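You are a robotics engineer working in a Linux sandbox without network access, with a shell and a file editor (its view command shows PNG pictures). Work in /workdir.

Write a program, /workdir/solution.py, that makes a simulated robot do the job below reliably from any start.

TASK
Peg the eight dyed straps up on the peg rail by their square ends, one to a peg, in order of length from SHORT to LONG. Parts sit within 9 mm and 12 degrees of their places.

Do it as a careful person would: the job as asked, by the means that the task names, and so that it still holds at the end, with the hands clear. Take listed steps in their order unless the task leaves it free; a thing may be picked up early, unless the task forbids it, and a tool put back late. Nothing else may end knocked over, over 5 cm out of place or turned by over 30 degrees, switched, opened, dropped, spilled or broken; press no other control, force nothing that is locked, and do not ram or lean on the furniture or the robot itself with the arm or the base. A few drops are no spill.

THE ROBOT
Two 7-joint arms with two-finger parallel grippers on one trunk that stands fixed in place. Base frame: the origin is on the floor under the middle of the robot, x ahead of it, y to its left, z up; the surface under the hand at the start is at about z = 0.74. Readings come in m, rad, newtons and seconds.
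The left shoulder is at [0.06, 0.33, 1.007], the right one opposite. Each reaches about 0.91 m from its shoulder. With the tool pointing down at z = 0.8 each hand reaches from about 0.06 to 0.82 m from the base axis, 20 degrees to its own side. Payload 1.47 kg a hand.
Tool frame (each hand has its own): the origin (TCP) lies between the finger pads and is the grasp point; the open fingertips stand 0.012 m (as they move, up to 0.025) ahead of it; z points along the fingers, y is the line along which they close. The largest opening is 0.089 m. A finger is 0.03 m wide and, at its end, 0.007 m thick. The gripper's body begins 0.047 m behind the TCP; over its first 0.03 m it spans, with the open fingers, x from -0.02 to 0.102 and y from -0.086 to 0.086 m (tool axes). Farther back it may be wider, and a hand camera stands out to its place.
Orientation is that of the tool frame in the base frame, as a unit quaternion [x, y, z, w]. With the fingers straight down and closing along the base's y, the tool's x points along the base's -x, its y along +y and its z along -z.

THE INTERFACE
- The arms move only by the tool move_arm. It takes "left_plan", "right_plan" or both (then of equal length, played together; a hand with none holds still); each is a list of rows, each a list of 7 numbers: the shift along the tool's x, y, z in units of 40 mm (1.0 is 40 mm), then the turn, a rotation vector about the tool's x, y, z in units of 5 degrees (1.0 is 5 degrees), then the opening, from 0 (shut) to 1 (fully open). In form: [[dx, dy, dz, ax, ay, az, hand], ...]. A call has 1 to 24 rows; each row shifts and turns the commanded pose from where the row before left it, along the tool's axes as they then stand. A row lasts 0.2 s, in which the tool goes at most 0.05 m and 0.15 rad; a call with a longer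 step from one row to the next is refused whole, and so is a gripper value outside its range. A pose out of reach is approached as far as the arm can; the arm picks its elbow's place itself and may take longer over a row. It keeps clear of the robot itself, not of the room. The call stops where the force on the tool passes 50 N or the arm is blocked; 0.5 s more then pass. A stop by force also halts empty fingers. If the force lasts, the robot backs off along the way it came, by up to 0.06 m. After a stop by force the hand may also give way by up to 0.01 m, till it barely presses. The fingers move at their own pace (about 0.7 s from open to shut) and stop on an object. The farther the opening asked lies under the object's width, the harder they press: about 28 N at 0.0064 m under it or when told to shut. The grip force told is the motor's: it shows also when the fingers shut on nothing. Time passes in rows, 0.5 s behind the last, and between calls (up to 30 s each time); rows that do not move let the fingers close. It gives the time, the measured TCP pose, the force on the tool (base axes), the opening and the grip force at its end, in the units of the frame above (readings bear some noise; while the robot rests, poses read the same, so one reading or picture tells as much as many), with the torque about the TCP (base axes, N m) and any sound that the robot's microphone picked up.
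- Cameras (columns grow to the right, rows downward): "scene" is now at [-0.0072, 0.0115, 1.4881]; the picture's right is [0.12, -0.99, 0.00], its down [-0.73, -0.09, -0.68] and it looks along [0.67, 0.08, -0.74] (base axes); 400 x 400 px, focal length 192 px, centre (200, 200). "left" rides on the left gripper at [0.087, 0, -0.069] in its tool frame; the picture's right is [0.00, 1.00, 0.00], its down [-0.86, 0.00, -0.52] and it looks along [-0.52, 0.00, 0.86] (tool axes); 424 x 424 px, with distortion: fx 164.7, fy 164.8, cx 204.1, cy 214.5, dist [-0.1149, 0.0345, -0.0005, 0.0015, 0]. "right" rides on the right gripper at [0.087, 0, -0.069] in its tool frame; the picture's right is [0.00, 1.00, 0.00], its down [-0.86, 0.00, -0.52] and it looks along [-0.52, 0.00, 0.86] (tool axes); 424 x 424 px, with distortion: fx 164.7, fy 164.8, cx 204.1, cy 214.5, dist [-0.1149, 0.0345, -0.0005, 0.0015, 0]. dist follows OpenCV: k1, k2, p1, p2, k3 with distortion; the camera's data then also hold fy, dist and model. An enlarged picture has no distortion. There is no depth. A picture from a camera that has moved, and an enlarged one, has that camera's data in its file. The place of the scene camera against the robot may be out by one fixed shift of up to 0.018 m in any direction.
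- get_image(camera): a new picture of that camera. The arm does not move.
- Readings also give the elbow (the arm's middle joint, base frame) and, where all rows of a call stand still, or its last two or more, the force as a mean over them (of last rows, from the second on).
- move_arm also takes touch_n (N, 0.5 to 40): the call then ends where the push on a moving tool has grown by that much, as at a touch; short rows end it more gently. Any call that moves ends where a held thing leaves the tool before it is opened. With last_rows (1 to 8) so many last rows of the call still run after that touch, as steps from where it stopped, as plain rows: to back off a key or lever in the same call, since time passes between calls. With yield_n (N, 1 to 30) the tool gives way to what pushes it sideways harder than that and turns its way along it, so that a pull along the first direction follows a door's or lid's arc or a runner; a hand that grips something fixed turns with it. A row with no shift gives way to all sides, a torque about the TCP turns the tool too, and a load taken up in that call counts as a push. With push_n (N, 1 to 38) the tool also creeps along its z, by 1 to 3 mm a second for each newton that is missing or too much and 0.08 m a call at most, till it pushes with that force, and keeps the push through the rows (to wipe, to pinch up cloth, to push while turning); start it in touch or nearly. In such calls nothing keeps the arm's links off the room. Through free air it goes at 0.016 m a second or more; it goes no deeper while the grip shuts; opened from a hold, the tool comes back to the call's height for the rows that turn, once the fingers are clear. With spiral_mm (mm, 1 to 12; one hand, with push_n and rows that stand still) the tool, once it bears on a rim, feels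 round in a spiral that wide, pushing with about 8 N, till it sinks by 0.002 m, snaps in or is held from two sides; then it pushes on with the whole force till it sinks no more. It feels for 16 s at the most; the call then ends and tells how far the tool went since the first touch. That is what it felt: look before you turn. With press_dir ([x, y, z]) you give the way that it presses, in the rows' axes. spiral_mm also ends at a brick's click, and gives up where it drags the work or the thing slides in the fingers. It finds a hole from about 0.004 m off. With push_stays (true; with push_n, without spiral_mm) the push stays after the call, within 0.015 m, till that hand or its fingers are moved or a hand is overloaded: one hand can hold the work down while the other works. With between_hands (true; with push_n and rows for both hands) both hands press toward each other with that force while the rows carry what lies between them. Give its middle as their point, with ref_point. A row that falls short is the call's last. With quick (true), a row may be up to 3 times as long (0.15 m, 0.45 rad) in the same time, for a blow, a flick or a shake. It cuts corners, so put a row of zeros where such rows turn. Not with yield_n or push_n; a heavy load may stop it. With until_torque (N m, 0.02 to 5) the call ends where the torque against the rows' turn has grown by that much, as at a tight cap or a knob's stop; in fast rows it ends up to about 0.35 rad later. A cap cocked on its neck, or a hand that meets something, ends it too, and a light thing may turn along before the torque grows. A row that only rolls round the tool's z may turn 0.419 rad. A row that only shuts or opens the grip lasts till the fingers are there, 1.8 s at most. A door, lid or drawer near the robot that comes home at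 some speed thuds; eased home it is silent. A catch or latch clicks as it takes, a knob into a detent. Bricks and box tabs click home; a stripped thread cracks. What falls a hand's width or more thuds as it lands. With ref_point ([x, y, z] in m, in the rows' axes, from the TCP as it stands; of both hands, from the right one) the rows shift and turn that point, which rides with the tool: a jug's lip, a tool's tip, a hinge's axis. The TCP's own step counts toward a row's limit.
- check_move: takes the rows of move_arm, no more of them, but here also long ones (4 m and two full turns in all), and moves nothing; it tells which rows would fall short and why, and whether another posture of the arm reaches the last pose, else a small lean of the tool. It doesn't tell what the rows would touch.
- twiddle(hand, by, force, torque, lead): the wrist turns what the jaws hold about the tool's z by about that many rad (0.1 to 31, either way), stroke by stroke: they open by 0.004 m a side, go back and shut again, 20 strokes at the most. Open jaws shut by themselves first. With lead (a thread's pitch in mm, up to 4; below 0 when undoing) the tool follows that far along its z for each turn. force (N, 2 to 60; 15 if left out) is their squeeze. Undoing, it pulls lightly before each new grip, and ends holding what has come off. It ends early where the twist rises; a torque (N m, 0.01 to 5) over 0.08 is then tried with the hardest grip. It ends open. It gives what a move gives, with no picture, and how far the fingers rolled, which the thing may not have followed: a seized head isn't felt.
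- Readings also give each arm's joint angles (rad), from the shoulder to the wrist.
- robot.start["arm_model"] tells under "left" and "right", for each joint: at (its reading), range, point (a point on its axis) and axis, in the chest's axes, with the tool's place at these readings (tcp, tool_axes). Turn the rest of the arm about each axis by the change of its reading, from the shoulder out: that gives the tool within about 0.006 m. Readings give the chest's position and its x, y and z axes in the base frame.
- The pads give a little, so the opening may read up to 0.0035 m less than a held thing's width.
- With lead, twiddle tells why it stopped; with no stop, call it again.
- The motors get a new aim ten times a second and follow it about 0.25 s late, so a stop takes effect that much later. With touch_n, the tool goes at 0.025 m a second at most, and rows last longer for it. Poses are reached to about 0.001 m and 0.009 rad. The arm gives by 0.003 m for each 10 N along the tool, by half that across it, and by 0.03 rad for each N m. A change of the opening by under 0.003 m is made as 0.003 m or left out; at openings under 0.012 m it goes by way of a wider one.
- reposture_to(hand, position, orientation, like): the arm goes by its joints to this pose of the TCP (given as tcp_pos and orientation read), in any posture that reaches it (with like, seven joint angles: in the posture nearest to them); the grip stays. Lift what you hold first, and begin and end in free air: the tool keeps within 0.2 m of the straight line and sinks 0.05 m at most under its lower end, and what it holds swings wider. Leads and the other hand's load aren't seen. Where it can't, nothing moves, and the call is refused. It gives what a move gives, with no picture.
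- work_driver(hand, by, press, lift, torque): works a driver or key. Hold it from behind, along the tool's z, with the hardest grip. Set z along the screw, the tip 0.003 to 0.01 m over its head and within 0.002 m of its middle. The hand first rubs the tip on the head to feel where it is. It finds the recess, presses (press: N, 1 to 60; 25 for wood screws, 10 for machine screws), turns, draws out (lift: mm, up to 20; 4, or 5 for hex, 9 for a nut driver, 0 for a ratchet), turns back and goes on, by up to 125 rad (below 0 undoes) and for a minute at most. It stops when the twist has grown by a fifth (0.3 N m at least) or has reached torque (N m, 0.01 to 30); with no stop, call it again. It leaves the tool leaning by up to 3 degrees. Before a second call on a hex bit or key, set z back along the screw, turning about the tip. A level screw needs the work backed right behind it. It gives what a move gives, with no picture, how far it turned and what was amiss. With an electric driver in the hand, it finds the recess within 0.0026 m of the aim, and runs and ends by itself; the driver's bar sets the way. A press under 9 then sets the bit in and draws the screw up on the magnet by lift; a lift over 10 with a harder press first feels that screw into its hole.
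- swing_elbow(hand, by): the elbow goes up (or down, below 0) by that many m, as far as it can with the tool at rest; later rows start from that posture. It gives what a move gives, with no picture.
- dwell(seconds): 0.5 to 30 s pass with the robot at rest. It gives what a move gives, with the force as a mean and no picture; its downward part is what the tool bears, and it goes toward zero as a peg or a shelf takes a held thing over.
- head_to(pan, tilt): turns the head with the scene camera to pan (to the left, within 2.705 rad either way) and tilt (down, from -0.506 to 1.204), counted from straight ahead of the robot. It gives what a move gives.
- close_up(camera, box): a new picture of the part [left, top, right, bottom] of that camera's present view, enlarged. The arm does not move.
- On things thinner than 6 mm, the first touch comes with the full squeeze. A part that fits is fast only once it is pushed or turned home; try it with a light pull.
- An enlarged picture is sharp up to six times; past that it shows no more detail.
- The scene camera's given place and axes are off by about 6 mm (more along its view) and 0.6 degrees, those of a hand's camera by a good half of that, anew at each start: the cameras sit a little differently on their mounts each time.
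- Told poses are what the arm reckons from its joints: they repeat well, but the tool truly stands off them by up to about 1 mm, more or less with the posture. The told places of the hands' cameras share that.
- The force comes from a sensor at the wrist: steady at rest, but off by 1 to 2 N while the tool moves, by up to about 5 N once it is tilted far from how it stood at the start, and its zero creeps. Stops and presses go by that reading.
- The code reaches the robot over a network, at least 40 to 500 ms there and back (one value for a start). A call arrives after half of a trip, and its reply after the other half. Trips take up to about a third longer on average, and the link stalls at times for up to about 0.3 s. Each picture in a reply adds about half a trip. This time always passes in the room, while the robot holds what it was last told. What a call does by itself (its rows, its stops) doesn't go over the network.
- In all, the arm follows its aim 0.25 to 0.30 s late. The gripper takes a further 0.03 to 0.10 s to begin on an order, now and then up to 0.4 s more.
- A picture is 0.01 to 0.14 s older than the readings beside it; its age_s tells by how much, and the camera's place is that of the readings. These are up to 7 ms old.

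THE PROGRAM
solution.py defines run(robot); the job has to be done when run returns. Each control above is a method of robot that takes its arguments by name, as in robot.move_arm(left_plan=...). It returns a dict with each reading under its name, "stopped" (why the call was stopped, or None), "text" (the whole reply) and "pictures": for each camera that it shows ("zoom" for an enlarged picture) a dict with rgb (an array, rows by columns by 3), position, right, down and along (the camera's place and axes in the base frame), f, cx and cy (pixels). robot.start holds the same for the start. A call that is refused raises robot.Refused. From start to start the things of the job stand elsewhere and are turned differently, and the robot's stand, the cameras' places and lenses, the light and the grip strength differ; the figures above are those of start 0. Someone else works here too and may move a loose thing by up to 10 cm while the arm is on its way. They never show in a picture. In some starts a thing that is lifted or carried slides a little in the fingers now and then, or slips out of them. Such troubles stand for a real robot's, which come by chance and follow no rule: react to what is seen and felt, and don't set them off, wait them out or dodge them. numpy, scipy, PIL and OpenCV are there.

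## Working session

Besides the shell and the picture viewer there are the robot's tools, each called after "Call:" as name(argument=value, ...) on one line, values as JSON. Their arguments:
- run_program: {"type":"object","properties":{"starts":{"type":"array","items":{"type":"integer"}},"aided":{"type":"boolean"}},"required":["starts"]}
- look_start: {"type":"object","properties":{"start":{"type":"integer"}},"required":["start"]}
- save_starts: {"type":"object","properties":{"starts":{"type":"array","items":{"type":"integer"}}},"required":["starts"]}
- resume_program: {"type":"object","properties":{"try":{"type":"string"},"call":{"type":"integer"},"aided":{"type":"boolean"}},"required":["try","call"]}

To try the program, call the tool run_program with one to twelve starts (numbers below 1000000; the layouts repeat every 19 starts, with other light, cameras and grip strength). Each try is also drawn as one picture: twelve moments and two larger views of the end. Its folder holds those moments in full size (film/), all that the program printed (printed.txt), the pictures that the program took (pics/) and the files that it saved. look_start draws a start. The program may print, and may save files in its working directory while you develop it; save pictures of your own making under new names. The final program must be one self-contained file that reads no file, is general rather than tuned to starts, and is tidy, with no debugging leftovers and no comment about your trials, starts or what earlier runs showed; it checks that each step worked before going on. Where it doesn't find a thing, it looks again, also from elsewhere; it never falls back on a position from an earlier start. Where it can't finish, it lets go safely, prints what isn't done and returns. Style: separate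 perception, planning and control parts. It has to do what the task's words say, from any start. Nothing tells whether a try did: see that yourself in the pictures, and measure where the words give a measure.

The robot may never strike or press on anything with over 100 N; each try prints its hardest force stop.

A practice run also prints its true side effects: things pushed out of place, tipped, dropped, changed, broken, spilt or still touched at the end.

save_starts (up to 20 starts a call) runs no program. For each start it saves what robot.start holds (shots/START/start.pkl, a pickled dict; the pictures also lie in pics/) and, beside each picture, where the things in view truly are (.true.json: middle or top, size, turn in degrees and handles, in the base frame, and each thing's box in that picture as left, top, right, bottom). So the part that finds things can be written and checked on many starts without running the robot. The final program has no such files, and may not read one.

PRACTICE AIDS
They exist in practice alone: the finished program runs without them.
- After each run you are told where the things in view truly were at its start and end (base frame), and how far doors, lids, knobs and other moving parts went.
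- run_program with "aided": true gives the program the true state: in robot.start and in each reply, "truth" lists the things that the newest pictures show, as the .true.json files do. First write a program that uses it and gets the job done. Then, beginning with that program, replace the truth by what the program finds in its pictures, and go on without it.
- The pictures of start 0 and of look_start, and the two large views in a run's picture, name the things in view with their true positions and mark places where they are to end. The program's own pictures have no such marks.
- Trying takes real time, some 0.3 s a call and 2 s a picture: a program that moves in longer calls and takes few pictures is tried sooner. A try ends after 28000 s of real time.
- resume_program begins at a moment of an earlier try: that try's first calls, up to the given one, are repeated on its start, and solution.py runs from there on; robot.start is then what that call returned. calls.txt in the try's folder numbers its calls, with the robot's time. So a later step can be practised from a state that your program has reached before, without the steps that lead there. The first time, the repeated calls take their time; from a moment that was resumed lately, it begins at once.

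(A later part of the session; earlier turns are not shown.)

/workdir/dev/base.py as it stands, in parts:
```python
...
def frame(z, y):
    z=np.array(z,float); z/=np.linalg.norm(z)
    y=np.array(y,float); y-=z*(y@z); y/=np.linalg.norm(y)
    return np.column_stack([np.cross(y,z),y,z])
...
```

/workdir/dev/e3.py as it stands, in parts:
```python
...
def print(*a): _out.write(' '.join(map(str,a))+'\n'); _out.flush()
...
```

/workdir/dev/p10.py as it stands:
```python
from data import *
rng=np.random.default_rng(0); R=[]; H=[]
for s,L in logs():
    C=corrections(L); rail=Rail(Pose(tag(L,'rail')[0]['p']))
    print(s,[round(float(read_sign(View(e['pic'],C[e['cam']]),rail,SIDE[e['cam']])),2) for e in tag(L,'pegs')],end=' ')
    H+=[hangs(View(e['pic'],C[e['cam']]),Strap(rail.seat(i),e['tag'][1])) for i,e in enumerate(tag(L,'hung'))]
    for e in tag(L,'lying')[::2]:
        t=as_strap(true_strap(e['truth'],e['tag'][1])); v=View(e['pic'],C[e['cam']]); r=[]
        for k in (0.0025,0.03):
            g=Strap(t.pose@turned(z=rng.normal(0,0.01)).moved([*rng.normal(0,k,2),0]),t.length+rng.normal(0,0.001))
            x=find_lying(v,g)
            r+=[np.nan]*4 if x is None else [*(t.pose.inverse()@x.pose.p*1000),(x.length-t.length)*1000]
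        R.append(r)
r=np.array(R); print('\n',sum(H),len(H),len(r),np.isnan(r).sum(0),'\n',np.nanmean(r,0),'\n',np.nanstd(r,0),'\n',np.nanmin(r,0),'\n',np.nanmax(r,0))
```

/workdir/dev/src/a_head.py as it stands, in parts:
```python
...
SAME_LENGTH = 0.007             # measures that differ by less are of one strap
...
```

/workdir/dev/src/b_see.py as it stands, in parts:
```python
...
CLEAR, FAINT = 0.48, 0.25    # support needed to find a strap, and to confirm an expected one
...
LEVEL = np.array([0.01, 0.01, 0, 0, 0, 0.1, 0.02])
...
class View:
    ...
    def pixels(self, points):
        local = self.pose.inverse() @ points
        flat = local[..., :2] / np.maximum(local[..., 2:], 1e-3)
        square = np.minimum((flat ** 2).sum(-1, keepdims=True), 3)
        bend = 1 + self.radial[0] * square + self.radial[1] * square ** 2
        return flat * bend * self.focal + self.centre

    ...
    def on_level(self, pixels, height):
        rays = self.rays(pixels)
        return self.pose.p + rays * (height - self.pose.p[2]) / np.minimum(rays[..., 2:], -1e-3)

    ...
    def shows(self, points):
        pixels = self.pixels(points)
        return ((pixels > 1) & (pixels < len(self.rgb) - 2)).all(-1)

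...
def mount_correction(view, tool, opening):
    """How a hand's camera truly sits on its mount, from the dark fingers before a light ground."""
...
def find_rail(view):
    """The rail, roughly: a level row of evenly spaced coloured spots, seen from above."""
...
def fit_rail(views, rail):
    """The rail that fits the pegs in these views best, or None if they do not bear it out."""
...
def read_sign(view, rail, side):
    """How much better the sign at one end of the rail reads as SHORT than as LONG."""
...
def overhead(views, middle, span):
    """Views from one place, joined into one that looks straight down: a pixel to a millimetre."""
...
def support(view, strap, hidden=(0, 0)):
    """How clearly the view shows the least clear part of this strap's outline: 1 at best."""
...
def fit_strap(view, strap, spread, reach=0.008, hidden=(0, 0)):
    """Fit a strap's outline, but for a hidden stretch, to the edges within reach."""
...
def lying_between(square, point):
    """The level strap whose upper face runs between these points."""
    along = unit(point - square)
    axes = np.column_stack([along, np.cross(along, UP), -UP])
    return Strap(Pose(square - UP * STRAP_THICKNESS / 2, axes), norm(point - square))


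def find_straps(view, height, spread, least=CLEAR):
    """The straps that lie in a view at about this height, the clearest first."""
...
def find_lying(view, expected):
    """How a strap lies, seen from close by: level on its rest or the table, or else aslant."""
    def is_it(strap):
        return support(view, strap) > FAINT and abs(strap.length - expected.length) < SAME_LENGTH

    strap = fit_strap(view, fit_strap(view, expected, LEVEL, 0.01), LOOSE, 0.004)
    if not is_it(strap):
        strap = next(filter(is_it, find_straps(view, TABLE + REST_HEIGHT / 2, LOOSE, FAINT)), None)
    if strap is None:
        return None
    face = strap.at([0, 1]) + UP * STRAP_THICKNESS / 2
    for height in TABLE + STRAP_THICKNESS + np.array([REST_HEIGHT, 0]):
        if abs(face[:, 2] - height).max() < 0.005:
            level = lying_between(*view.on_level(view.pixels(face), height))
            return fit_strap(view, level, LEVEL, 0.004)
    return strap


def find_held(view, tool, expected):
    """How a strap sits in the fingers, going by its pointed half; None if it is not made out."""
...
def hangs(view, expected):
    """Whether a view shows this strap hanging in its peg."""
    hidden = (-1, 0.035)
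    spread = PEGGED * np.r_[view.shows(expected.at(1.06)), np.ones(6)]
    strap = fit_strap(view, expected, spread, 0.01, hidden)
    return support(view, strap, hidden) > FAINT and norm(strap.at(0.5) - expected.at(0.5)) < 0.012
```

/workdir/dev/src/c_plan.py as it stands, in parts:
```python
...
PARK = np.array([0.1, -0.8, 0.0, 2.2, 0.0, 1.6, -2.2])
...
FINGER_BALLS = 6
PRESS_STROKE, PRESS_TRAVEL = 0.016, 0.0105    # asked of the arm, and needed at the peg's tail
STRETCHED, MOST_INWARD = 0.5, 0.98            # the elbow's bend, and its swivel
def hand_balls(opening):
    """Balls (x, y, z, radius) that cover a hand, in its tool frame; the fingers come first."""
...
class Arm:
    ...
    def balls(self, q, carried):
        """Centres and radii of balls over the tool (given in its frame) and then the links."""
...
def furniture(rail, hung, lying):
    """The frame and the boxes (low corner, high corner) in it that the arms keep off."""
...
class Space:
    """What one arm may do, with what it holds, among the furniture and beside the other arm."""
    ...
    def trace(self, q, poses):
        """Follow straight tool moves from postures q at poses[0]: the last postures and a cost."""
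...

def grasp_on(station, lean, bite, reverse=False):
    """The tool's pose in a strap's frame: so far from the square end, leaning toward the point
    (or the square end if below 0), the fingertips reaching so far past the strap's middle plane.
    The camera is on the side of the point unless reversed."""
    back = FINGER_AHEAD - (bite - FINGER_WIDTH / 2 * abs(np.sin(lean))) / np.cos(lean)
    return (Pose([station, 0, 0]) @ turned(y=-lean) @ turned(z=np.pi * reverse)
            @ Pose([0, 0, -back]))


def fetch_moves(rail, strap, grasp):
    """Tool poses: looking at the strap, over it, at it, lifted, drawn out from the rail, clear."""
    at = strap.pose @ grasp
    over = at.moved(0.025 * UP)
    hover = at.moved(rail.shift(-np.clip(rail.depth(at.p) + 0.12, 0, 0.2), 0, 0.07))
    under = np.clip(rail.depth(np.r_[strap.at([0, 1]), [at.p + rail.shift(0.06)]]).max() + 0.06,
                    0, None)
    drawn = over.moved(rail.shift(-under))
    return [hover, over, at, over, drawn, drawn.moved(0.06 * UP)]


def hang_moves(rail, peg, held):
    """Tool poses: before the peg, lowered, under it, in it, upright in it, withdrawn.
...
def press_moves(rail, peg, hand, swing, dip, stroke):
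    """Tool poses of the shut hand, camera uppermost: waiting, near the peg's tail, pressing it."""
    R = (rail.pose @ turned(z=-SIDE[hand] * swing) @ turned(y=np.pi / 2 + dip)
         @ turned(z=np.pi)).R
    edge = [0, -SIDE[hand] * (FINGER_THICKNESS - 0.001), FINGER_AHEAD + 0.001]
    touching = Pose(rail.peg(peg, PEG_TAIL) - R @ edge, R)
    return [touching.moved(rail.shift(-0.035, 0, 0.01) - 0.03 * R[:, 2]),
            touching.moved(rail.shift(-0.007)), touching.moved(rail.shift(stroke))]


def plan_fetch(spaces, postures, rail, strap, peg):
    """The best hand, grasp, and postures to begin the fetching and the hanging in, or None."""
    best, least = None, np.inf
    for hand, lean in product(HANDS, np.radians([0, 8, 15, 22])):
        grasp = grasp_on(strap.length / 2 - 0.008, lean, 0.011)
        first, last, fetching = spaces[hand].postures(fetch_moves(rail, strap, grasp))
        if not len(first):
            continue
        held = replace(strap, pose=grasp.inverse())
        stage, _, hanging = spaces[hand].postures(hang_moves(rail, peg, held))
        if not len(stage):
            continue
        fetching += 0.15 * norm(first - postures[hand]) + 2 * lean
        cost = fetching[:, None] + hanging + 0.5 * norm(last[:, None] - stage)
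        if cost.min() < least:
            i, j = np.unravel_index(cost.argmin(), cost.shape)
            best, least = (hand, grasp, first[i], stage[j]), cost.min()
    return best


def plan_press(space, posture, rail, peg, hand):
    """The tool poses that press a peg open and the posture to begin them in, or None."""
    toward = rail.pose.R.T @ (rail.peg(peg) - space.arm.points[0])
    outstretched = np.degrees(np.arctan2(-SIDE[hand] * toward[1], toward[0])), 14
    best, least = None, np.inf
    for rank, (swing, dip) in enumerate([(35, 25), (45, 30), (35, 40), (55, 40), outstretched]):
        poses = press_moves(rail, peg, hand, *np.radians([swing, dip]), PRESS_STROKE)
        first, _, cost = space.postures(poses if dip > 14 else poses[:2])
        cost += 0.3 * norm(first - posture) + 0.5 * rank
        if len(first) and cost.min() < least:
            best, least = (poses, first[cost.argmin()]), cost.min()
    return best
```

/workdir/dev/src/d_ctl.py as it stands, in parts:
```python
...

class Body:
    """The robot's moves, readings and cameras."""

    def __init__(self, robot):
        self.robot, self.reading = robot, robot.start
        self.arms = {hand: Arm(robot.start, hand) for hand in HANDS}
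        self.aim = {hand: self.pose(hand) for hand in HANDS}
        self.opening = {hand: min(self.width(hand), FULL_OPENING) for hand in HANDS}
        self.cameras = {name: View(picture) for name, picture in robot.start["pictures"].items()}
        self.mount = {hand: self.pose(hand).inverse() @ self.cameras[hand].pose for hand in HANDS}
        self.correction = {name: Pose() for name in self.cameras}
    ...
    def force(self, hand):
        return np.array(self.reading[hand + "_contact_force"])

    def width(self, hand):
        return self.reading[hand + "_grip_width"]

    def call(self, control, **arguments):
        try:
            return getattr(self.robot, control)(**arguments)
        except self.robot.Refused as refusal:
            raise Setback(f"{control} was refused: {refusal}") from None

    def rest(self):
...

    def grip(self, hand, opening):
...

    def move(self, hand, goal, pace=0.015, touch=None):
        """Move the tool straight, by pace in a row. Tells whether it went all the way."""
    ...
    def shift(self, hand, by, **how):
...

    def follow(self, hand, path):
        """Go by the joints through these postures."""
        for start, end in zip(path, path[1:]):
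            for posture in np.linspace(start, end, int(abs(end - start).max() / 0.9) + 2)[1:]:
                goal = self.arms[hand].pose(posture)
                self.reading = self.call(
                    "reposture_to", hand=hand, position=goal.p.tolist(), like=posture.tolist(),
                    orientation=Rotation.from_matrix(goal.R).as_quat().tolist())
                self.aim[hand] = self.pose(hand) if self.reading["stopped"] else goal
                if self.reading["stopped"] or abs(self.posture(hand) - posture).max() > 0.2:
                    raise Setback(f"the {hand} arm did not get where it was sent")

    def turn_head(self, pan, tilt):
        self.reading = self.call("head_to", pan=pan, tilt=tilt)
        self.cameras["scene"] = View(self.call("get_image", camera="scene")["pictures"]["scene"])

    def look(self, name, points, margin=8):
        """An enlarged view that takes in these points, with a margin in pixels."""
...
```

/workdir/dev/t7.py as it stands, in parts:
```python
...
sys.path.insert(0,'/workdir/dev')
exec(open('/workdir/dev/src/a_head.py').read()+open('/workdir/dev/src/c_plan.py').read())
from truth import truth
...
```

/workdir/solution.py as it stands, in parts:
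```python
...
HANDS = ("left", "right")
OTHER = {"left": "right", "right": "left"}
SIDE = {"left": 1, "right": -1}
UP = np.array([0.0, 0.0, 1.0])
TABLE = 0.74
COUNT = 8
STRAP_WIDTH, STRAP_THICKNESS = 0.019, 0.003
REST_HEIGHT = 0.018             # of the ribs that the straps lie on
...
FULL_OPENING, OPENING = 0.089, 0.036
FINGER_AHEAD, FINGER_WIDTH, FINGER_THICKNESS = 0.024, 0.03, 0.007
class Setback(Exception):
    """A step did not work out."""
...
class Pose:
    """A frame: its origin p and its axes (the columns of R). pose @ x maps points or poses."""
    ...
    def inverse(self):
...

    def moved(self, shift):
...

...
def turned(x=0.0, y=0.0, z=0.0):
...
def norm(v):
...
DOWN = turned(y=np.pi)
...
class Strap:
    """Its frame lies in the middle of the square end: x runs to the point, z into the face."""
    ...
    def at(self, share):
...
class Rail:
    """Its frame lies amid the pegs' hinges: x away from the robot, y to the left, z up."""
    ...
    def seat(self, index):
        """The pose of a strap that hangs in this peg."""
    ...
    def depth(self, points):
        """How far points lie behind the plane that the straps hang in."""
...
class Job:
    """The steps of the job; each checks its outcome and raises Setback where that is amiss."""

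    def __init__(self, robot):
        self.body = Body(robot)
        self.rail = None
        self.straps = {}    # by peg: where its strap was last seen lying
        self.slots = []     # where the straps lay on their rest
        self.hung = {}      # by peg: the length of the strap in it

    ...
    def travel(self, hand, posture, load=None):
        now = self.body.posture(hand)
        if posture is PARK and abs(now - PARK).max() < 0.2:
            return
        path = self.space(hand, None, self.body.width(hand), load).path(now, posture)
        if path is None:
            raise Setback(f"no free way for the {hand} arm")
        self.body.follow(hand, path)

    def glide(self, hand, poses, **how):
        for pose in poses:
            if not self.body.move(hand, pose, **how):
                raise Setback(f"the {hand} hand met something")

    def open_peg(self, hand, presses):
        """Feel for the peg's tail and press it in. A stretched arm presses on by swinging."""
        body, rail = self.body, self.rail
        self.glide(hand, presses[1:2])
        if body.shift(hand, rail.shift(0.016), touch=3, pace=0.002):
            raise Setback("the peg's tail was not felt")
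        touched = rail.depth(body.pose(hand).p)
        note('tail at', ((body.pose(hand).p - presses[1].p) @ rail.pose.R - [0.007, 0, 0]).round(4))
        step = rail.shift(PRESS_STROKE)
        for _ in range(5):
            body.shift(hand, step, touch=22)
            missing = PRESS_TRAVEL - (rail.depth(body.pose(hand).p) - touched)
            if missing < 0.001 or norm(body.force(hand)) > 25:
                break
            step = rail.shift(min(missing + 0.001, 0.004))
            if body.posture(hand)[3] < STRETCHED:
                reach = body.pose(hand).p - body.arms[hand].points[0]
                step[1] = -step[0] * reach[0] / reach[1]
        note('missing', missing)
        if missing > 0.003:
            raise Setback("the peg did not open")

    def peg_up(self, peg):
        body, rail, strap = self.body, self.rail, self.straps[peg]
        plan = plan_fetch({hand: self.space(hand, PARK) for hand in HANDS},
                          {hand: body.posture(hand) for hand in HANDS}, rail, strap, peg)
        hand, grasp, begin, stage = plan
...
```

```bash
cd /workdir; python3 - <<'E'
p='dev/src/b_see.py'; s=open(p).read()
s=s.replace('''        return support(view, strap) > FAINT and abs(strap.length - expected.length) < SAME_LENGTH
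''','''        return (support(view, strap) > FAINT and view.shows(strap.at([-0.02, 1.02])).all()
                and abs(strap.length - expected.length) < SAME_LENGTH)
''')
s=s.replace('''            level = lying_between(*view.on_level(view.pixels(face), height))
            return fit_strap(view, level, LEVEL, 0.004)
    return strap
''','''            level = lying_between(*view.on_level(view.pixels(face), height))
            strap = fit_strap(view, level, LEVEL, 0.004)
    return strap if is_it(strap) else None
''')
open(p,'w').write(s)

p='dev/src/c_plan.py'; s=open(p).read()
a=s.index('def grasp_on'); b=s.index('def fetch_moves')
s=s[:a]+'''def grasps_on(strap):
    """Tool poses, in a strap's frame, that take it by its edges near the middle. The camera is on
    the side of the point, and the tool leans that way where there is room under the strap."""
    station = strap.length / 2 - 0.008
    bite = np.clip((strap.pose @ [station, 0, 0])[2] - TABLE + 0.002, 0.003, 0.011)
    leans = np.radians([0, 8, 15, 22] if bite > 0.01 else [0])
    backs = FINGER_AHEAD - (bite - FINGER_WIDTH / 2 * np.sin(leans)) / np.cos(leans)
    return [Pose([station, 0, 0]) @ turned(y=-lean) @ Pose([0, 0, -back])
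            for lean, back in zip(leans, backs)]


'''+s[b:]
a=s.index('def plan_fetch'); b=s.index('def plan_press')
s=s[:a]+'''def plan_fetches(spaces, postures, rail, strap, peg):
    """Ways to fetch a strap, the best first: the hand, its grasp, and the postures to begin the
    fetching and the hanging in."""
    plans = []
    for hand, grasp in product(HANDS, grasps_on(strap)):
        first, last, fetching = spaces[hand].postures(fetch_moves(rail, strap, grasp))
        if not len(first):
            continue
        held = replace(strap, pose=grasp.inverse())
        stage, _, hanging = spaces[hand].postures(hang_moves(rail, peg, held))
        if not len(stage):
            continue
        fetching += 0.15 * norm(first - postures[hand]) + 2 * abs(grasp.R[0, 2])
        cost = fetching[:, None] + hanging + 0.5 * norm(last[:, None] - stage)
        i, j = np.unravel_index(cost.argmin(), cost.shape)
        plans.append((cost.min(), hand, grasp, first[i], stage[j]))
    return [plan[1:] for plan in sorted(plans, key=lambda plan: plan[0])]


'''+s[b:]
s+='''

def rank(straps, pegs):
    """The length that belongs in each peg, or None if the straps' order is in doubt."""
    lengths = sorted(strap.length for strap in straps[:COUNT])
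    if len(lengths) < COUNT or np.diff(lengths).min() < SAME_LENGTH:
        return None
    return dict(zip(pegs, lengths))


def assign(straps, lengths):
    """For each peg, the strap of its length, if one is there."""
    pairs = [(abs(strap.length - lengths[peg]), peg, strap) for strap in straps
             for peg in [min(lengths, key=lambda peg: abs(strap.length - lengths[peg]))]]
    pairs.sort(key=lambda pair: -pair[0])
    return {peg: replace(strap, length=lengths[peg])
            for error, peg, strap in pairs if error < 1.5 * SAME_LENGTH}
'''
open(p,'w').write(s)

p='dev/src/d_ctl.py'; s=open(p).read()
a=s.index('    def follow'); b=s.index('    def turn_head')
s=s[:a]+'''    def glide(self, hand, poses, **how):
        for pose in poses:
            if not self.move(hand, pose, **how):
                raise Setback(f"the {hand} hand was stopped: {self.reading['stopped']}")

    def is_in(self, hand, posture):
        postures = np.array([self.posture(hand), posture])
        now, wanted = self.arms[hand].balls(postures, hand_balls(OPENING))[0]
        return norm(now - wanted).max() < 0.04

    def follow(self, hand, path, stride):
        """Go by the joints through these postures. Tells whether the arm kept to them."""
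        for start, end in zip(path, path[1:]):
            for posture in np.linspace(start, end, int(abs(end - start).max() / stride) + 2)[1:]:
                goal = self.arms[hand].pose(posture)
                try:
                    self.reading = self.call(
                        "reposture_to", hand=hand, position=goal.p.tolist(), like=posture.tolist(),
                        orientation=Rotation.from_matrix(goal.R).as_quat().tolist())
                except Setback:
                    if stride > min(STRIDES):
                        return False
                    self.move(hand, goal)
                self.aim[hand] = self.pose(hand) if self.reading["stopped"] else goal
                if self.reading["stopped"]:
                    raise Setback(f"the {hand} arm was stopped: {self.reading['stopped']}")
                if not self.is_in(hand, posture):
                    return False
        return True

'''+s[b:]
s=s.replace('''control

class Body''','''control

STRIDES = (0.9, 0.45, 0.2, 0.2)    # of the joints in one step; the shortest is all but straight
HEAD_TILT = 0.85
TRIES = 5                          # for each strap


class Body''')
s=s.replace('''    def call(self''','''    def holds_strap(self, hand):
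        return self.opening[hand] == 0 and abs(self.width(hand) - STRAP_WIDTH) < 0.004

    def call(self''')
open(p,'w').write(s)
E
cat > dev/src/e_job.py <<'E'


class Job:
    """The steps of the job; each checks its outcome and raises Setback where that is amiss."""

    def __init__(self, robot):
        self.body = Body(robot)
        self.rail = None
        self.pegs = range(COUNT)    # from SHORT to LONG
        self.lengths = {}           # by peg: the length of the strap that belongs in it
        self.lying = {}             # by peg: where that strap was last seen lying
        self.hung = {}              # by peg: the length of the strap in it
        self.slots = []             # where straps have lain, and so where their rest is

    # ---------------------------------------------------------------------------- getting about

    def space(self, hand, other_posture=None, opening=OPENING, load=None):
        if other_posture is None:
            other_posture = self.body.posture(OTHER[hand])
        obstacles = furniture(self.rail, self.hung, self.slots)
        return Space(self.body.arms, hand, other_posture, obstacles, opening, load)

    def travel(self, hand, posture, load=None):
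        """Go to a posture by a free way; where the arm strays, plan anew with shorter steps."""
        body = self.body
        space = self.space(hand, None, body.width(hand), load)
        for stride in STRIDES:
            path = space.path(body.posture(hand), posture)
            if path and body.follow(hand, path, stride):
                return
        raise Setback(f"no free way for the {hand} arm")

    def reach(self, hand, pose):
        """Go to a pose in the easiest posture. Tells whether there is one."""
        postures, _, cost = self.space(hand).postures([pose])
        if len(postures):
            self.travel(hand, postures[(cost + 0.3 * norm(postures - PARK)).argmin()])
        return len(postures) > 0

    def park(self, *hands):
        for hand in hands:
            if not self.body.is_in(hand, PARK):
                self.travel(hand, PARK)

    def rehearse(self, hand, poses):
        """Make sure that these straight moves are free. Gives the posture that they end in."""
        posture = self.body.posture(hand)
        last, cost = self.space(hand).trace(posture[None], [self.body.pose(hand)] + poses)
        if not np.isfinite(cost[0]):
            raise Setback(f"no room for the {hand} arm")
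        return last[0]

    # ---------------------------------------------------------------------------------- looking

    def sight_rail(self):
        """Find the rail with the head's camera."""
        body = self.body
        for pan, nod in product((0, 0.35, -0.35), (0, -0.25)):
            body.turn_head(pan, HEAD_TILT + nod)
            ahead = turned(z=pan) @ [(0.55 - nod, y, 1.03) for y in (0.42, -0.42)]
            rail = find_rail(body.look("scene", ahead))
            if rail:
                ends = [rail.peg(-1.8), rail.peg(COUNT + 0.8)]
                self.rail = fit_rail([body.look("scene", ends, 3)], rail)
            if self.rail:
                return
        raise Setback("the peg rail was not found")

    def measure_rail(self):
        """Look at the rail from close by with each hand: this places it, sets the cameras right
        and shows which end is SHORT."""
        body, rough = self.body, self.rail
        for ahead, above, inset in ((-0.1, 0.055, 0), (-0.12, 0.08, 0.5), (-0.09, 0.04, -0.5)):
            views = {}
            for hand in HANDS:
                peg = (COUNT - 1) / 2 - SIDE[hand] * (2 - inset)
                pose = Pose(rough.peg(peg, (ahead, above)), (rough.pose @ turned(y=2.1)).R)
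                if not self.reach(hand, pose):
                    continue
                tool, body.correction[hand] = body.pose(hand), Pose()
                fingers = tool @ [(0.015, 0.035, 0.025), (0.015, -0.035, 0.025), (-0.015, 0, -0.02)]
                correction = mount_correction(body.look(hand, fingers, 5), tool, body.width(hand))
                if correction:
                    body.correction[hand] = correction
                    views[hand] = body.look(hand, [rough.peg(peg + SIDE[hand] * inward)
                                                   for inward in (-3.1 - inset, 1.3)])
                self.park(hand)
            rail = fit_rail(views.values(), rough) if len(views) == len(HANDS) else None
            short = rail and sum(SIDE[hand] * read_sign(views[hand], rail, SIDE[hand])
                                 for hand in HANDS)
            if rail and abs(short) > 0.2:
                self.rail, self.pegs = rail, range(COUNT)[::1 if short > 0 else -1]
                error = (rail.pose.p - rough.pose.p) @ body.cameras["scene"].pose.R
                body.correction["scene"] = Pose(error)
                return
        raise Setback("the pegs and their signs were not made out")

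    def scan_table(self, camera, aheads, lefts):
        """The straps that a camera shows on the table, in tiles between these lines."""
        height = TABLE + REST_HEIGHT + STRAP_THICKNESS
        under_rail = np.r_[self.rail.pose.p[:2], height]
        tiles = [[under_rail + self.rail.shift(x, y) for x, y in product(xs, ys)]
                 for xs, ys in product(zip(aheads, aheads[1:]), zip(lefts, lefts[1:]))]
        views = [self.body.look(camera, tile, 2) for tile in tiles]
        span = max(np.ptp(aheads), np.ptp(lefts)) + 0.2
        return find_straps(overhead(views, np.mean(tiles, (0, 1)), span), height, LEVEL)

    def scans(self):
        """The straps seen on the table, from one viewpoint after another."""
        yield self.scan_table("scene", (-0.34, 0.12), (-0.3, 0, 0.3))
        yield self.scan_table("scene", (0.3, -0.05, -0.4), (-0.55, -0.18, 0.18, 0.55))
        for hand in HANDS:
            over = self.rail.pose @ DOWN.moved([-0.25, 0.12 * SIDE[hand], 0.05])
            if self.reach(hand, over):
                straps = self.scan_table(hand, (0.2, -0.1, -0.36), (-0.4, 0, 0.4))
                self.park(hand)
                yield straps

    def survey(self):
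        """With the arms out of the way, see which straps hang and where the others lie."""
        rail = self.rail
        self.park(*HANDS)
        if self.lengths:
            view = self.body.look("scene", [rail.peg(-1), rail.peg(COUNT, (0, 0.03)),
                                            rail.peg(COUNT / 2, (0, -0.25))], 3)
            self.hung = {peg: length for peg, length in self.lengths.items()
                         if hangs(view, Strap(rail.seat(peg), length))}
        self.lying = {}
        for straps in self.scans() if len(self.hung) < COUNT else ():
            self.lengths = self.lengths or rank(straps, self.pegs)
            seen = assign(straps, self.lengths) if self.lengths else {}
            self.lying = {**{peg: seen[peg] for peg in seen if peg not in self.hung}, **self.lying}
            if len(self.lying) + len(self.hung) == COUNT:
                break
        self.slots += self.lying.values()

    def see_held(self, hand, held):
        """How the strap sits in the hand now; a tilt too small to be told is not believed."""
        body, tool = self.body, self.body.pose(hand)
        if not body.holds_strap(hand):
            raise Setback("the strap is not between the fingers")
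        expected = replace(held, pose=tool @ held.pose)
        seen = find_held(body.look(hand, expected.at([-0.15, 1.15]), 15), tool, expected)
        if seen is None:
            raise Setback("the strap was not made out in the hand")
        slid, _, tilted = expected.pose.inverse() @ seen.pose.p
        if abs(tilted) > 0.007:
            return replace(held, pose=tool.inverse() @ seen.pose)
        return replace(held, pose=held.pose @ Pose([slid, 0, 0])) if abs(slid) > 0.003 else held

    # --------------------------------------------------------------------------------- handling

    def pick(self, hand, strap, moves):
        """Take the strap by its edges and lift it clear. Gives the strap in the tool's frame."""
        body = self.body
        body.glide(hand, moves[1:2])
        if not body.move(hand, moves[2], touch=4):
            body.shift(hand, 0.0005 * UP)
        body.grip(hand, 0)
        held = centred(replace(strap, pose=body.pose(hand).inverse() @ strap.pose))
        seen = self.see_held(hand, held)
        if norm(seen.at(0.5) - held.at(0.5)) > SAME_LENGTH:
            raise Setback("the strap no longer lies where it was seen")
        body.glide(hand, moves[3:])
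        return seen

    def put_back(self, hand, moves):
        """Lay whatever the hand holds where it was picked up, and take the hand away."""
        body = self.body
        if body.opening[hand] == 0 and body.width(hand) > STRAP_THICKNESS / 2:
            body.move(hand, moves[3])
            body.move(hand, moves[2], touch=4)
        body.grip(hand, OPENING)
        body.glide(hand, moves[1::-1])

    def open_peg(self, hand, near):
        """Feel for the peg's tail and press it in; a stretched arm presses on by swinging.
        Gives how much farther off than expected the peg was felt."""
        body, rail = self.body, self.rail
        body.glide(hand, [near])
        if body.shift(hand, rail.shift(PRESS_GAP + 0.009), touch=3, pace=0.002):
            raise Setback("the peg's tail was not felt")
        touched = rail.depth(body.pose(hand).p)
        step = rail.shift(PRESS_STROKE)
        for _ in range(5):
            body.shift(hand, step, touch=22)
            missing = PRESS_TRAVEL - (rail.depth(body.pose(hand).p) - touched)
            if missing < 0.001 or norm(body.force(hand)) > 25:
                break
            step = rail.shift(min(missing + 0.001, 0.004))
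            if body.posture(hand)[3] < STRETCHED:
                reach = body.pose(hand).p - body.arms[hand].points[0]
                step[1] = -step[0] * reach[0] / reach[1]
        if missing > 0.003:
            raise Setback("the peg did not open")
        return touched - rail.depth(near.p) - PRESS_GAP - TOUCH_OVERRUN

    def insert(self, hand, moves, presses):
        """Raise the strap into the peg while the other hand holds that open, and let it shut.
        Where the strap's end meets a jaw, it is tried a little farther and a little nearer."""
        body, helper = self.body, OTHER[hand]
        try:
            felt = np.clip(self.open_peg(helper, presses[1]), -0.003, 0.003)
            for offset in (0, 0.003, -0.003, 0.006, -0.006):
                under, *inside = (pose.moved(self.rail.shift(felt + offset)) for pose in moves[2:5])
                body.glide(hand, [under])
                if body.move(hand, inside[0], touch=8):
                    body.move(hand, inside[1], touch=8)
                    return
                body.glide(hand, [under])
            raise Setback("the strap did not go into the peg")
        finally:
            body.glide(helper, presses[1::-1], pace=0.008)

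    def try_hold(self, hand, held, peg):
        """Make sure that the peg resists a light pull and that the strap sits well in it."""
        body = self.body
        body.rest()
        slack = body.force(hand)
        body.shift(hand, -0.003 * UP)
        resistance = (body.force(hand) - slack)[2]
        body.shift(hand, 0.003 * UP)
        if resistance < 1.2:
            raise Setback("the peg does not hold the strap")
        middle = body.pose(hand) @ self.see_held(hand, held).at(0.5)
        if norm(middle - replace(held, pose=self.rail.seat(peg)).at(0.5)) > 0.007:
            raise Setback("the strap does not sit well in the peg")

    def hang(self, hand, held, peg):
        """From before the peg: get the strap pegged up, let it go and withdraw."""
        body, rail, helper = self.body, self.rail, OTHER[hand]
        held = self.see_held(hand, held)
        moves = hang_moves(rail, peg, held)
        seated = self.rehearse(hand, moves[:5])
        press = plan_press(self.space(helper, seated, 0), rail, peg, helper)
        if press is None:
            raise Setback("no room to press the peg")
        presses, posture = press
        body.grip(helper, 0)
        self.travel(helper, posture)
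        try:
            body.glide(hand, moves[1:2])
            held = self.see_held(hand, held)
            moves = hang_moves(rail, peg, held)
            body.glide(hand, moves[2:3])
            self.insert(hand, moves, presses)
            self.try_hold(hand, held, peg)
        except Setback:
            body.glide(hand, moves[2::-1], pace=0.008)
            raise
        body.grip(hand, OPENING)
        body.glide(hand, moves[5:])
        self.hung[peg] = held.length

    def peg_up(self, peg, attempt):
        """Fetch a peg's strap and hang it there. Later attempts use other grasps."""
        body, rail = self.body, self.rail
        plans = plan_fetches({hand: self.space(hand, PARK) for hand in HANDS},
                             {hand: body.posture(hand) for hand in HANDS},
                             rail, self.lying[peg], peg)
        if not plans:
            raise Setback("the strap lies out of reach")
        hand, grasp, begin, stage = plans[attempt // 2 % len(plans)]
        self.park(OTHER[hand])
        body.grip(hand, OPENING)
        self.travel(hand, begin)
        strap = self.lying[peg]
        strap = find_lying(body.look(hand, strap.at([-0.2, 1.2]), 20), strap)
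        if strap is None:
            raise Setback("the strap no longer lies where it was seen")
        moves = fetch_moves(rail, strap, grasp)
        self.rehearse(hand, moves[1:])
        lifted = None
        try:
            held = self.pick(hand, strap, moves)
            lifted = body.posture(hand)
            self.travel(hand, stage, held)
            self.hang(hand, held, peg)
        except Setback:
            if lifted is not None:
                self.park(OTHER[hand])
                self.travel(hand, lifted, held)
                body.glide(hand, moves[4:5])
            self.put_back(hand, moves)
            raise
        pegged = replace(strap, pose=rail.seat(peg))
        if not hangs(body.look(hand, pegged.at([-0.3, 1.15]), 15), pegged):
            raise Setback("the strap is not seen in its peg")

    def work(self):
        for hand in HANDS:
            self.body.grip(hand, OPENING)
        self.park(*HANDS)
        self.sight_rail()
        self.measure_rail()
        attempts = [0] * COUNT
        while True:
            self.survey()
            waiting = [peg for peg in self.pegs if peg in self.lying and attempts[peg] < TRIES]
            if not waiting:
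                return
            try:
                for peg in waiting:
                    attempts[peg] += 1
                    self.peg_up(peg, attempts[peg] - 1)
            except Setback as setback:
                print(f"Peg {peg + 1}: {setback}; looking again.")


def run(robot):
    job = Job(robot)
    try:
        job.work()
    except Setback as setback:
        print(f"Cannot go on: {setback}.")
    empty = [peg + 1 for peg in range(COUNT) if peg not in job.hung]
    print(f"Not done: no strap hangs in pegs {empty}, counted from the left." if empty
          else "All straps hang in their pegs, from SHORT to LONG.")
E
python3 - <<'E'
p='/workdir/dev/src/c_plan.py'; s=open(p).read()
s=s.replace("def plan_press(space, posture, rail","def plan_press(space, rail").replace("norm(first - posture) + 0.5 * rank","norm(first - PARK) + 0.5 * place").replace("for rank, (swing","for place, (swing")
s=s.replace("rail.shift(-0.007)), touching","rail.shift(-PRESS_GAP)), touching")
s=s.replace("PRESS_STROKE, PRESS_TRAVEL =","PRESS_GAP, TOUCH_OVERRUN = 0.007, 0.0017      # before a peg's tail, and past it once it is felt\nPRESS_STROKE, PRESS_TRAVEL =")
s=s.replace("or None if the straps' order is in doubt.","unless the straps' order is in doubt.").replace("SAME_LENGTH:\n        return None\n    return dict(zip","SAME_LENGTH:\n        return {}\n    return dict(zip")
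s=s.replace('''def fetch_moves''','''def centred(held):
    """A strap, in the tool's frame, once the closing fingers have set it straight between them."""
    pitch = np.arcsin(-held.pose.R[2, 0])
    return replace(held, pose=turned(y=pitch).moved(held.pose.p * (1, 0, 1)))


def fetch_moves''')
open(p,'w').write(s)
E
cat > dev/log1.py <<'E'

import pickle,traceback,time
_out=open('trace.txt','w'); LOG=[]
def note(*a): _out.write(' '.join(map(str,a))+'\n'); _out.flush()
_call=Body.call
def call(self,control,**k):
    try: r=_call(self,control,**k)
    except Setback as e: note('REFUSED',e,k); raise
    if control=='close_up':
        fn=[f.name for f in traceback.extract_stack() if f.name not in('wrapped','<listcomp>')][-3]
        LOG.append(dict(tag=(fn,),cam=k['camera'],box=k['box'],pic=r['pictures']['zoom'],truth=r.get('truth'),cor=self.correction[k['camera']].p,reading={a:b for a,b in self.reading.items() if a not in('pictures','truth','text')}))
        note('pic',len(LOG)-1,fn,k['camera'])
    h=k.get('hand') or ('left' if 'left_plan' in k else 'right' if 'right_plan' in k else None)
    if h: note(f"t{r['time']:.1f}",control[:4],h[0],r[h+'_tcp_pos'],'F',r[h+'_contact_force'],'w',r[h+'_grip_width'],'dq %.2f'%abs(np.array(k['like'])-r[h+'_joint angles']).max() if 'like' in k else '',(r['stopped'] or '')[:150],*[f'SOUND {v}' for a,v in r.items() if 'sound' in a and v])
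    return r
Body.call=call
def fmt(x):
    if isinstance(x,Strap): return f'S({(x.pose.p*1000).round(1).tolist()} d{x.pose.R[:,0].round(3).tolist()} L{x.length*1000:.1f})'
    if isinstance(x,Rail): return f'Rail({x.pose.p.round(4).tolist()} {np.degrees(x.pose.R[1,0]):.2f})'
    if isinstance(x,Pose): return str(x.p.round(4).tolist())
    if isinstance(x,(list,tuple)) and x and isinstance(x[0],Strap): return ' '.join(map(fmt,x))
    if isinstance(x,(float,np.floating)): return f'{x:.4f}'
    return str(x) if isinstance(x,(str,int,bool,np.bool_,type(None))) else '_'
def wrap(f,name):
    def wrapped(*a,**k):
        if name in('peg_up','survey','put_back'): note('=====',name,*map(fmt,a))
        try: r=f(*a,**k)
        except Setback as e: note('SETBACK',name,e); raise
        note('>',name,*[fmt(x) for x in a if fmt(x)!='_'],'->',fmt(r)); return r
    return wrapped
for n in 'fit_rail mount_correction read_sign find_lying find_held hangs'.split(): globals()[n]=wrap(globals()[n],n)
for n in 'peg_up survey scan_table open_peg put_back see_held'.split(): setattr(Job,n,wrap(getattr(Job,n),n))
_follow=Body.follow
def follow(s,*a):
    r=_follow(s,*a)
    if not r: note('STRAYED',a[0],a[2],s.posture(a[0]).tolist())
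    return r
Body.follow=follow
_run=run
def run(robot):
    try: _run(robot)
    finally: note('cpu',time.process_time()); pickle.dump(LOG,open('log.pkl','wb'))
E
cat dev/src/[a-e]_*.py dev/log1.py > solution.py; python3 -m pyflakes solution.py 2>&1 | head; python3 -c "import ast;ast.parse(open('solution.py').read())"; cd dev; python3 p10.py | tail -5
```

```text
python3.13: No module named pyflakes
 80 80 84 [0 0 0 0 8 8 8 8] 
 [-0.11 -0.01  0.   -0.58  0.37  1.37  0.07 -0.52] 
 [1.26 1.07 0.   0.91 3.86 8.24 0.57 1.11] 
 [-4.13 -2.32  0.   -2.22 -5.11 -2.32  0.   -3.86] 
 [ 2.75  3.33  0.    2.08 24.11 51.23  5.01  3.76]
```

Call:
run_program(starts=[33,38])

```text
start 33: the program ran to its end; ended at 560 s after 350 calls; force stops 0; side effects: none; picture: runs/025_start33/film.png
truly, at the start (base frame, m): black dyed short strap middle [0.609, -0.082, 0.759], turned -96.0 degrees; brown dyed short strap middle [0.631, 0.124, 0.759], turned -96.0 degrees; black dyed short strap middle [0.597, -0.186, 0.759], turned -96.0 degrees; beige dyed short strap middle [0.62, 0.021, 0.759], turned -96.0 degrees; brown dyed short strap middle [0.637, 0.176, 0.759], turned -96.0 degrees; black dyed short strap middle [0.603, -0.134, 0.759], turned -96.0 degrees; red dyed short strap middle [0.626, 0.073, 0.759], turned -96.0 degrees; black dyed short strap middle [0.614, -0.031, 0.759], turned -96.0 degrees
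truly, at the end (base frame, m): black dyed short strap middle [0.779, 0.211, 0.955], turned -90.0 degrees; brown dyed short strap middle [0.779, 0.149, 0.948], turned -90.0 degrees; black dyed short strap middle [0.779, 0.088, 0.941], turned -90.0 degrees; beige dyed short strap middle [0.779, 0.029, 0.933], turned -90.0 degrees; brown dyed short strap middle [0.779, -0.029, 0.925], turned -90.0 degrees; black dyed short strap middle [0.779, -0.089, 0.918], turned -90.0 degrees; red dyed short strap middle [0.779, -0.149, 0.91], turned -90.0 degrees; black dyed short strap middle [0.779, -0.211, 0.901], turned -90.0 degrees
truly, parts that move: first rail peg jaw turns from 0 (shut) to 27 (open) degrees: -0 at the start, -0 to 20.8 on the way, 5.4 at the end; second rail peg jaw turns from 0 (shut) to 27 (open) degrees: -0 at the start, -0 to 19.1 on the way, 5 at the end; third rail peg jaw turns from 0 (shut) to 27 (open) degrees: -0 at the start, -0 to 18.2 on the way, 4.9 at the end; fourth rail peg jaw turns from 0 (shut) to 27 (open) degrees: -0 at the start, -0 to 20.6 on the way, 5.4 at the end; fifth rail peg jaw turns from 0 (shut) to 27 (open) degrees: -0 at the start, -0 to 17.7 on the way, 4.9 at the end; sixth rail peg jaw turns from 0 (shut) to 27 (open) degrees: -0 at the start, -0 to 21.6 on the way, 5.4 at the end; seventh rail peg jaw turns from 0 (shut) to 27 (open) degrees: -0 at the start, -0 to 19.1 on the way, 4.9 at the end; eighth rail peg jaw turns from 0 (shut) to 27 (open) degrees: -0 at the start, -0 to 17.3 on the way, 4.9 at the end
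All straps hang in their pegs, from SHORT to LONG.

start 38: the program ran to its end; ended at 477 s after 354 calls; force stops 0; side effects: none; picture: runs/025_start38/film.png
truly, at the start (base frame, m): black dyed short strap middle [0.577, -0.024, 0.759], turned -97.0 degrees; brown dyed short strap middle [0.604, 0.183, 0.759], turned -97.0 degrees; black dyed short strap middle [0.564, -0.127, 0.759], turned -97.0 degrees; beige dyed short strap middle [0.591, 0.079, 0.759], turned -97.0 degrees; brown dyed short strap middle [0.61, 0.234, 0.759], turned -97.0 degrees; black dyed short strap middle [0.571, -0.075, 0.759], turned -97.0 degrees; red dyed short strap middle [0.597, 0.131, 0.759], turned -97.0 degrees; black dyed short strap middle [0.584, 0.028, 0.759], turned -97.0 degrees; eighth rail peg jaw middle [0.725, -0.16, 1.022], turned to -0.0 degrees (shut 0.0, open 27.0); seventh rail peg jaw middle [0.725, -0.1, 1.022], turned to -0.0 degrees (shut 0.0, open 27.0); sixth rail peg jaw middle [0.725, -0.04, 1.022], turned to -0.0 degrees (shut 0.0, open 27.0); fifth rail peg jaw middle [0.725, 0.02, 1.022], turned to -0.0 degrees (shut 0.0, open 27.0); fourth rail peg jaw middle [0.725, 0.08, 1.022], turned to -0.0 degrees (shut 0.0, open 27.0); second rail peg jaw middle [0.725, 0.2, 1.022], turned to -0.0 degrees (shut 0.0, open 27.0); first rail peg jaw middle [0.725, 0.26, 1.022], turned to -0.0 degrees (shut 0.0, open 27.0); third rail peg jaw middle [0.725, 0.14, 1.022], turned to -0.0 degrees (shut 0.0, open 27.0)
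truly, at the end (base frame, m): black dyed short strap middle [0.729, 0.26, 0.955], turned -90.0 degrees; brown dyed short strap middle [0.729, 0.2, 0.949], turned -90.0 degrees; black dyed short strap middle [0.729, 0.14, 0.942], turned -90.0 degrees; beige dyed short strap middle [0.729, 0.079, 0.934], turned -90.0 degrees; brown dyed short strap middle [0.729, 0.019, 0.93], turned -90.0 degrees; black dyed short strap middle [0.729, -0.041, 0.921], turned -90.0 degrees; red dyed short strap middle [0.729, -0.1, 0.914], turned -90.0 degrees; black dyed short strap middle [0.729, -0.16, 0.907], turned -90.0 degrees; first rail peg jaw middle [0.725, 0.26, 1.022], turned to 4.9 degrees (shut 0.0, open 27.0); second rail peg jaw middle [0.725, 0.2, 1.022], turned to 5.4 degrees (shut 0.0, open 27.0); eighth rail peg jaw middle [0.725, -0.16, 1.022], turned to 5.2 degrees (shut 0.0, open 27.0)
truly, parts that move: eighth rail peg jaw turns from 0 (shut) to 27 (open) degrees: -0 at the start, -0 to 20.3 on the way, 5.2 at the end; seventh rail peg jaw turns from 0 (shut) to 27 (open) degrees: -0 at the start, -0 to 20.9 on the way, 5.2 at the end; sixth rail peg jaw turns from 0 (shut) to 27 (open) degrees: -0 at the start, -0 to 20.8 on the way, 5.4 at the end; fifth rail peg jaw turns from 0 (shut) to 27 (open) degrees: -0 at the start, -0 to 17.2 on the way, 4.9 at the end; fourth rail peg jaw turns from 0 (shut) to 27 (open) degrees: -0 at the start, -0 to 20 on the way, 6.5 at the end; second rail peg jaw turns from 0 (shut) to 27 (open) degrees: -0 at the start, -0 to 21.2 on the way, 5.4 at the end; first rail peg jaw turns from 0 (shut) to 27 (open) degrees: -0 at the start, -0 to 16.4 on the way, 4.9 at the end; third rail peg jaw turns from 0 (shut) to 27 (open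) degrees: -0 at the start, -0 to 21.6 on the way, 5.3 at the end
All straps hang in their pegs, from SHORT to LONG.
```

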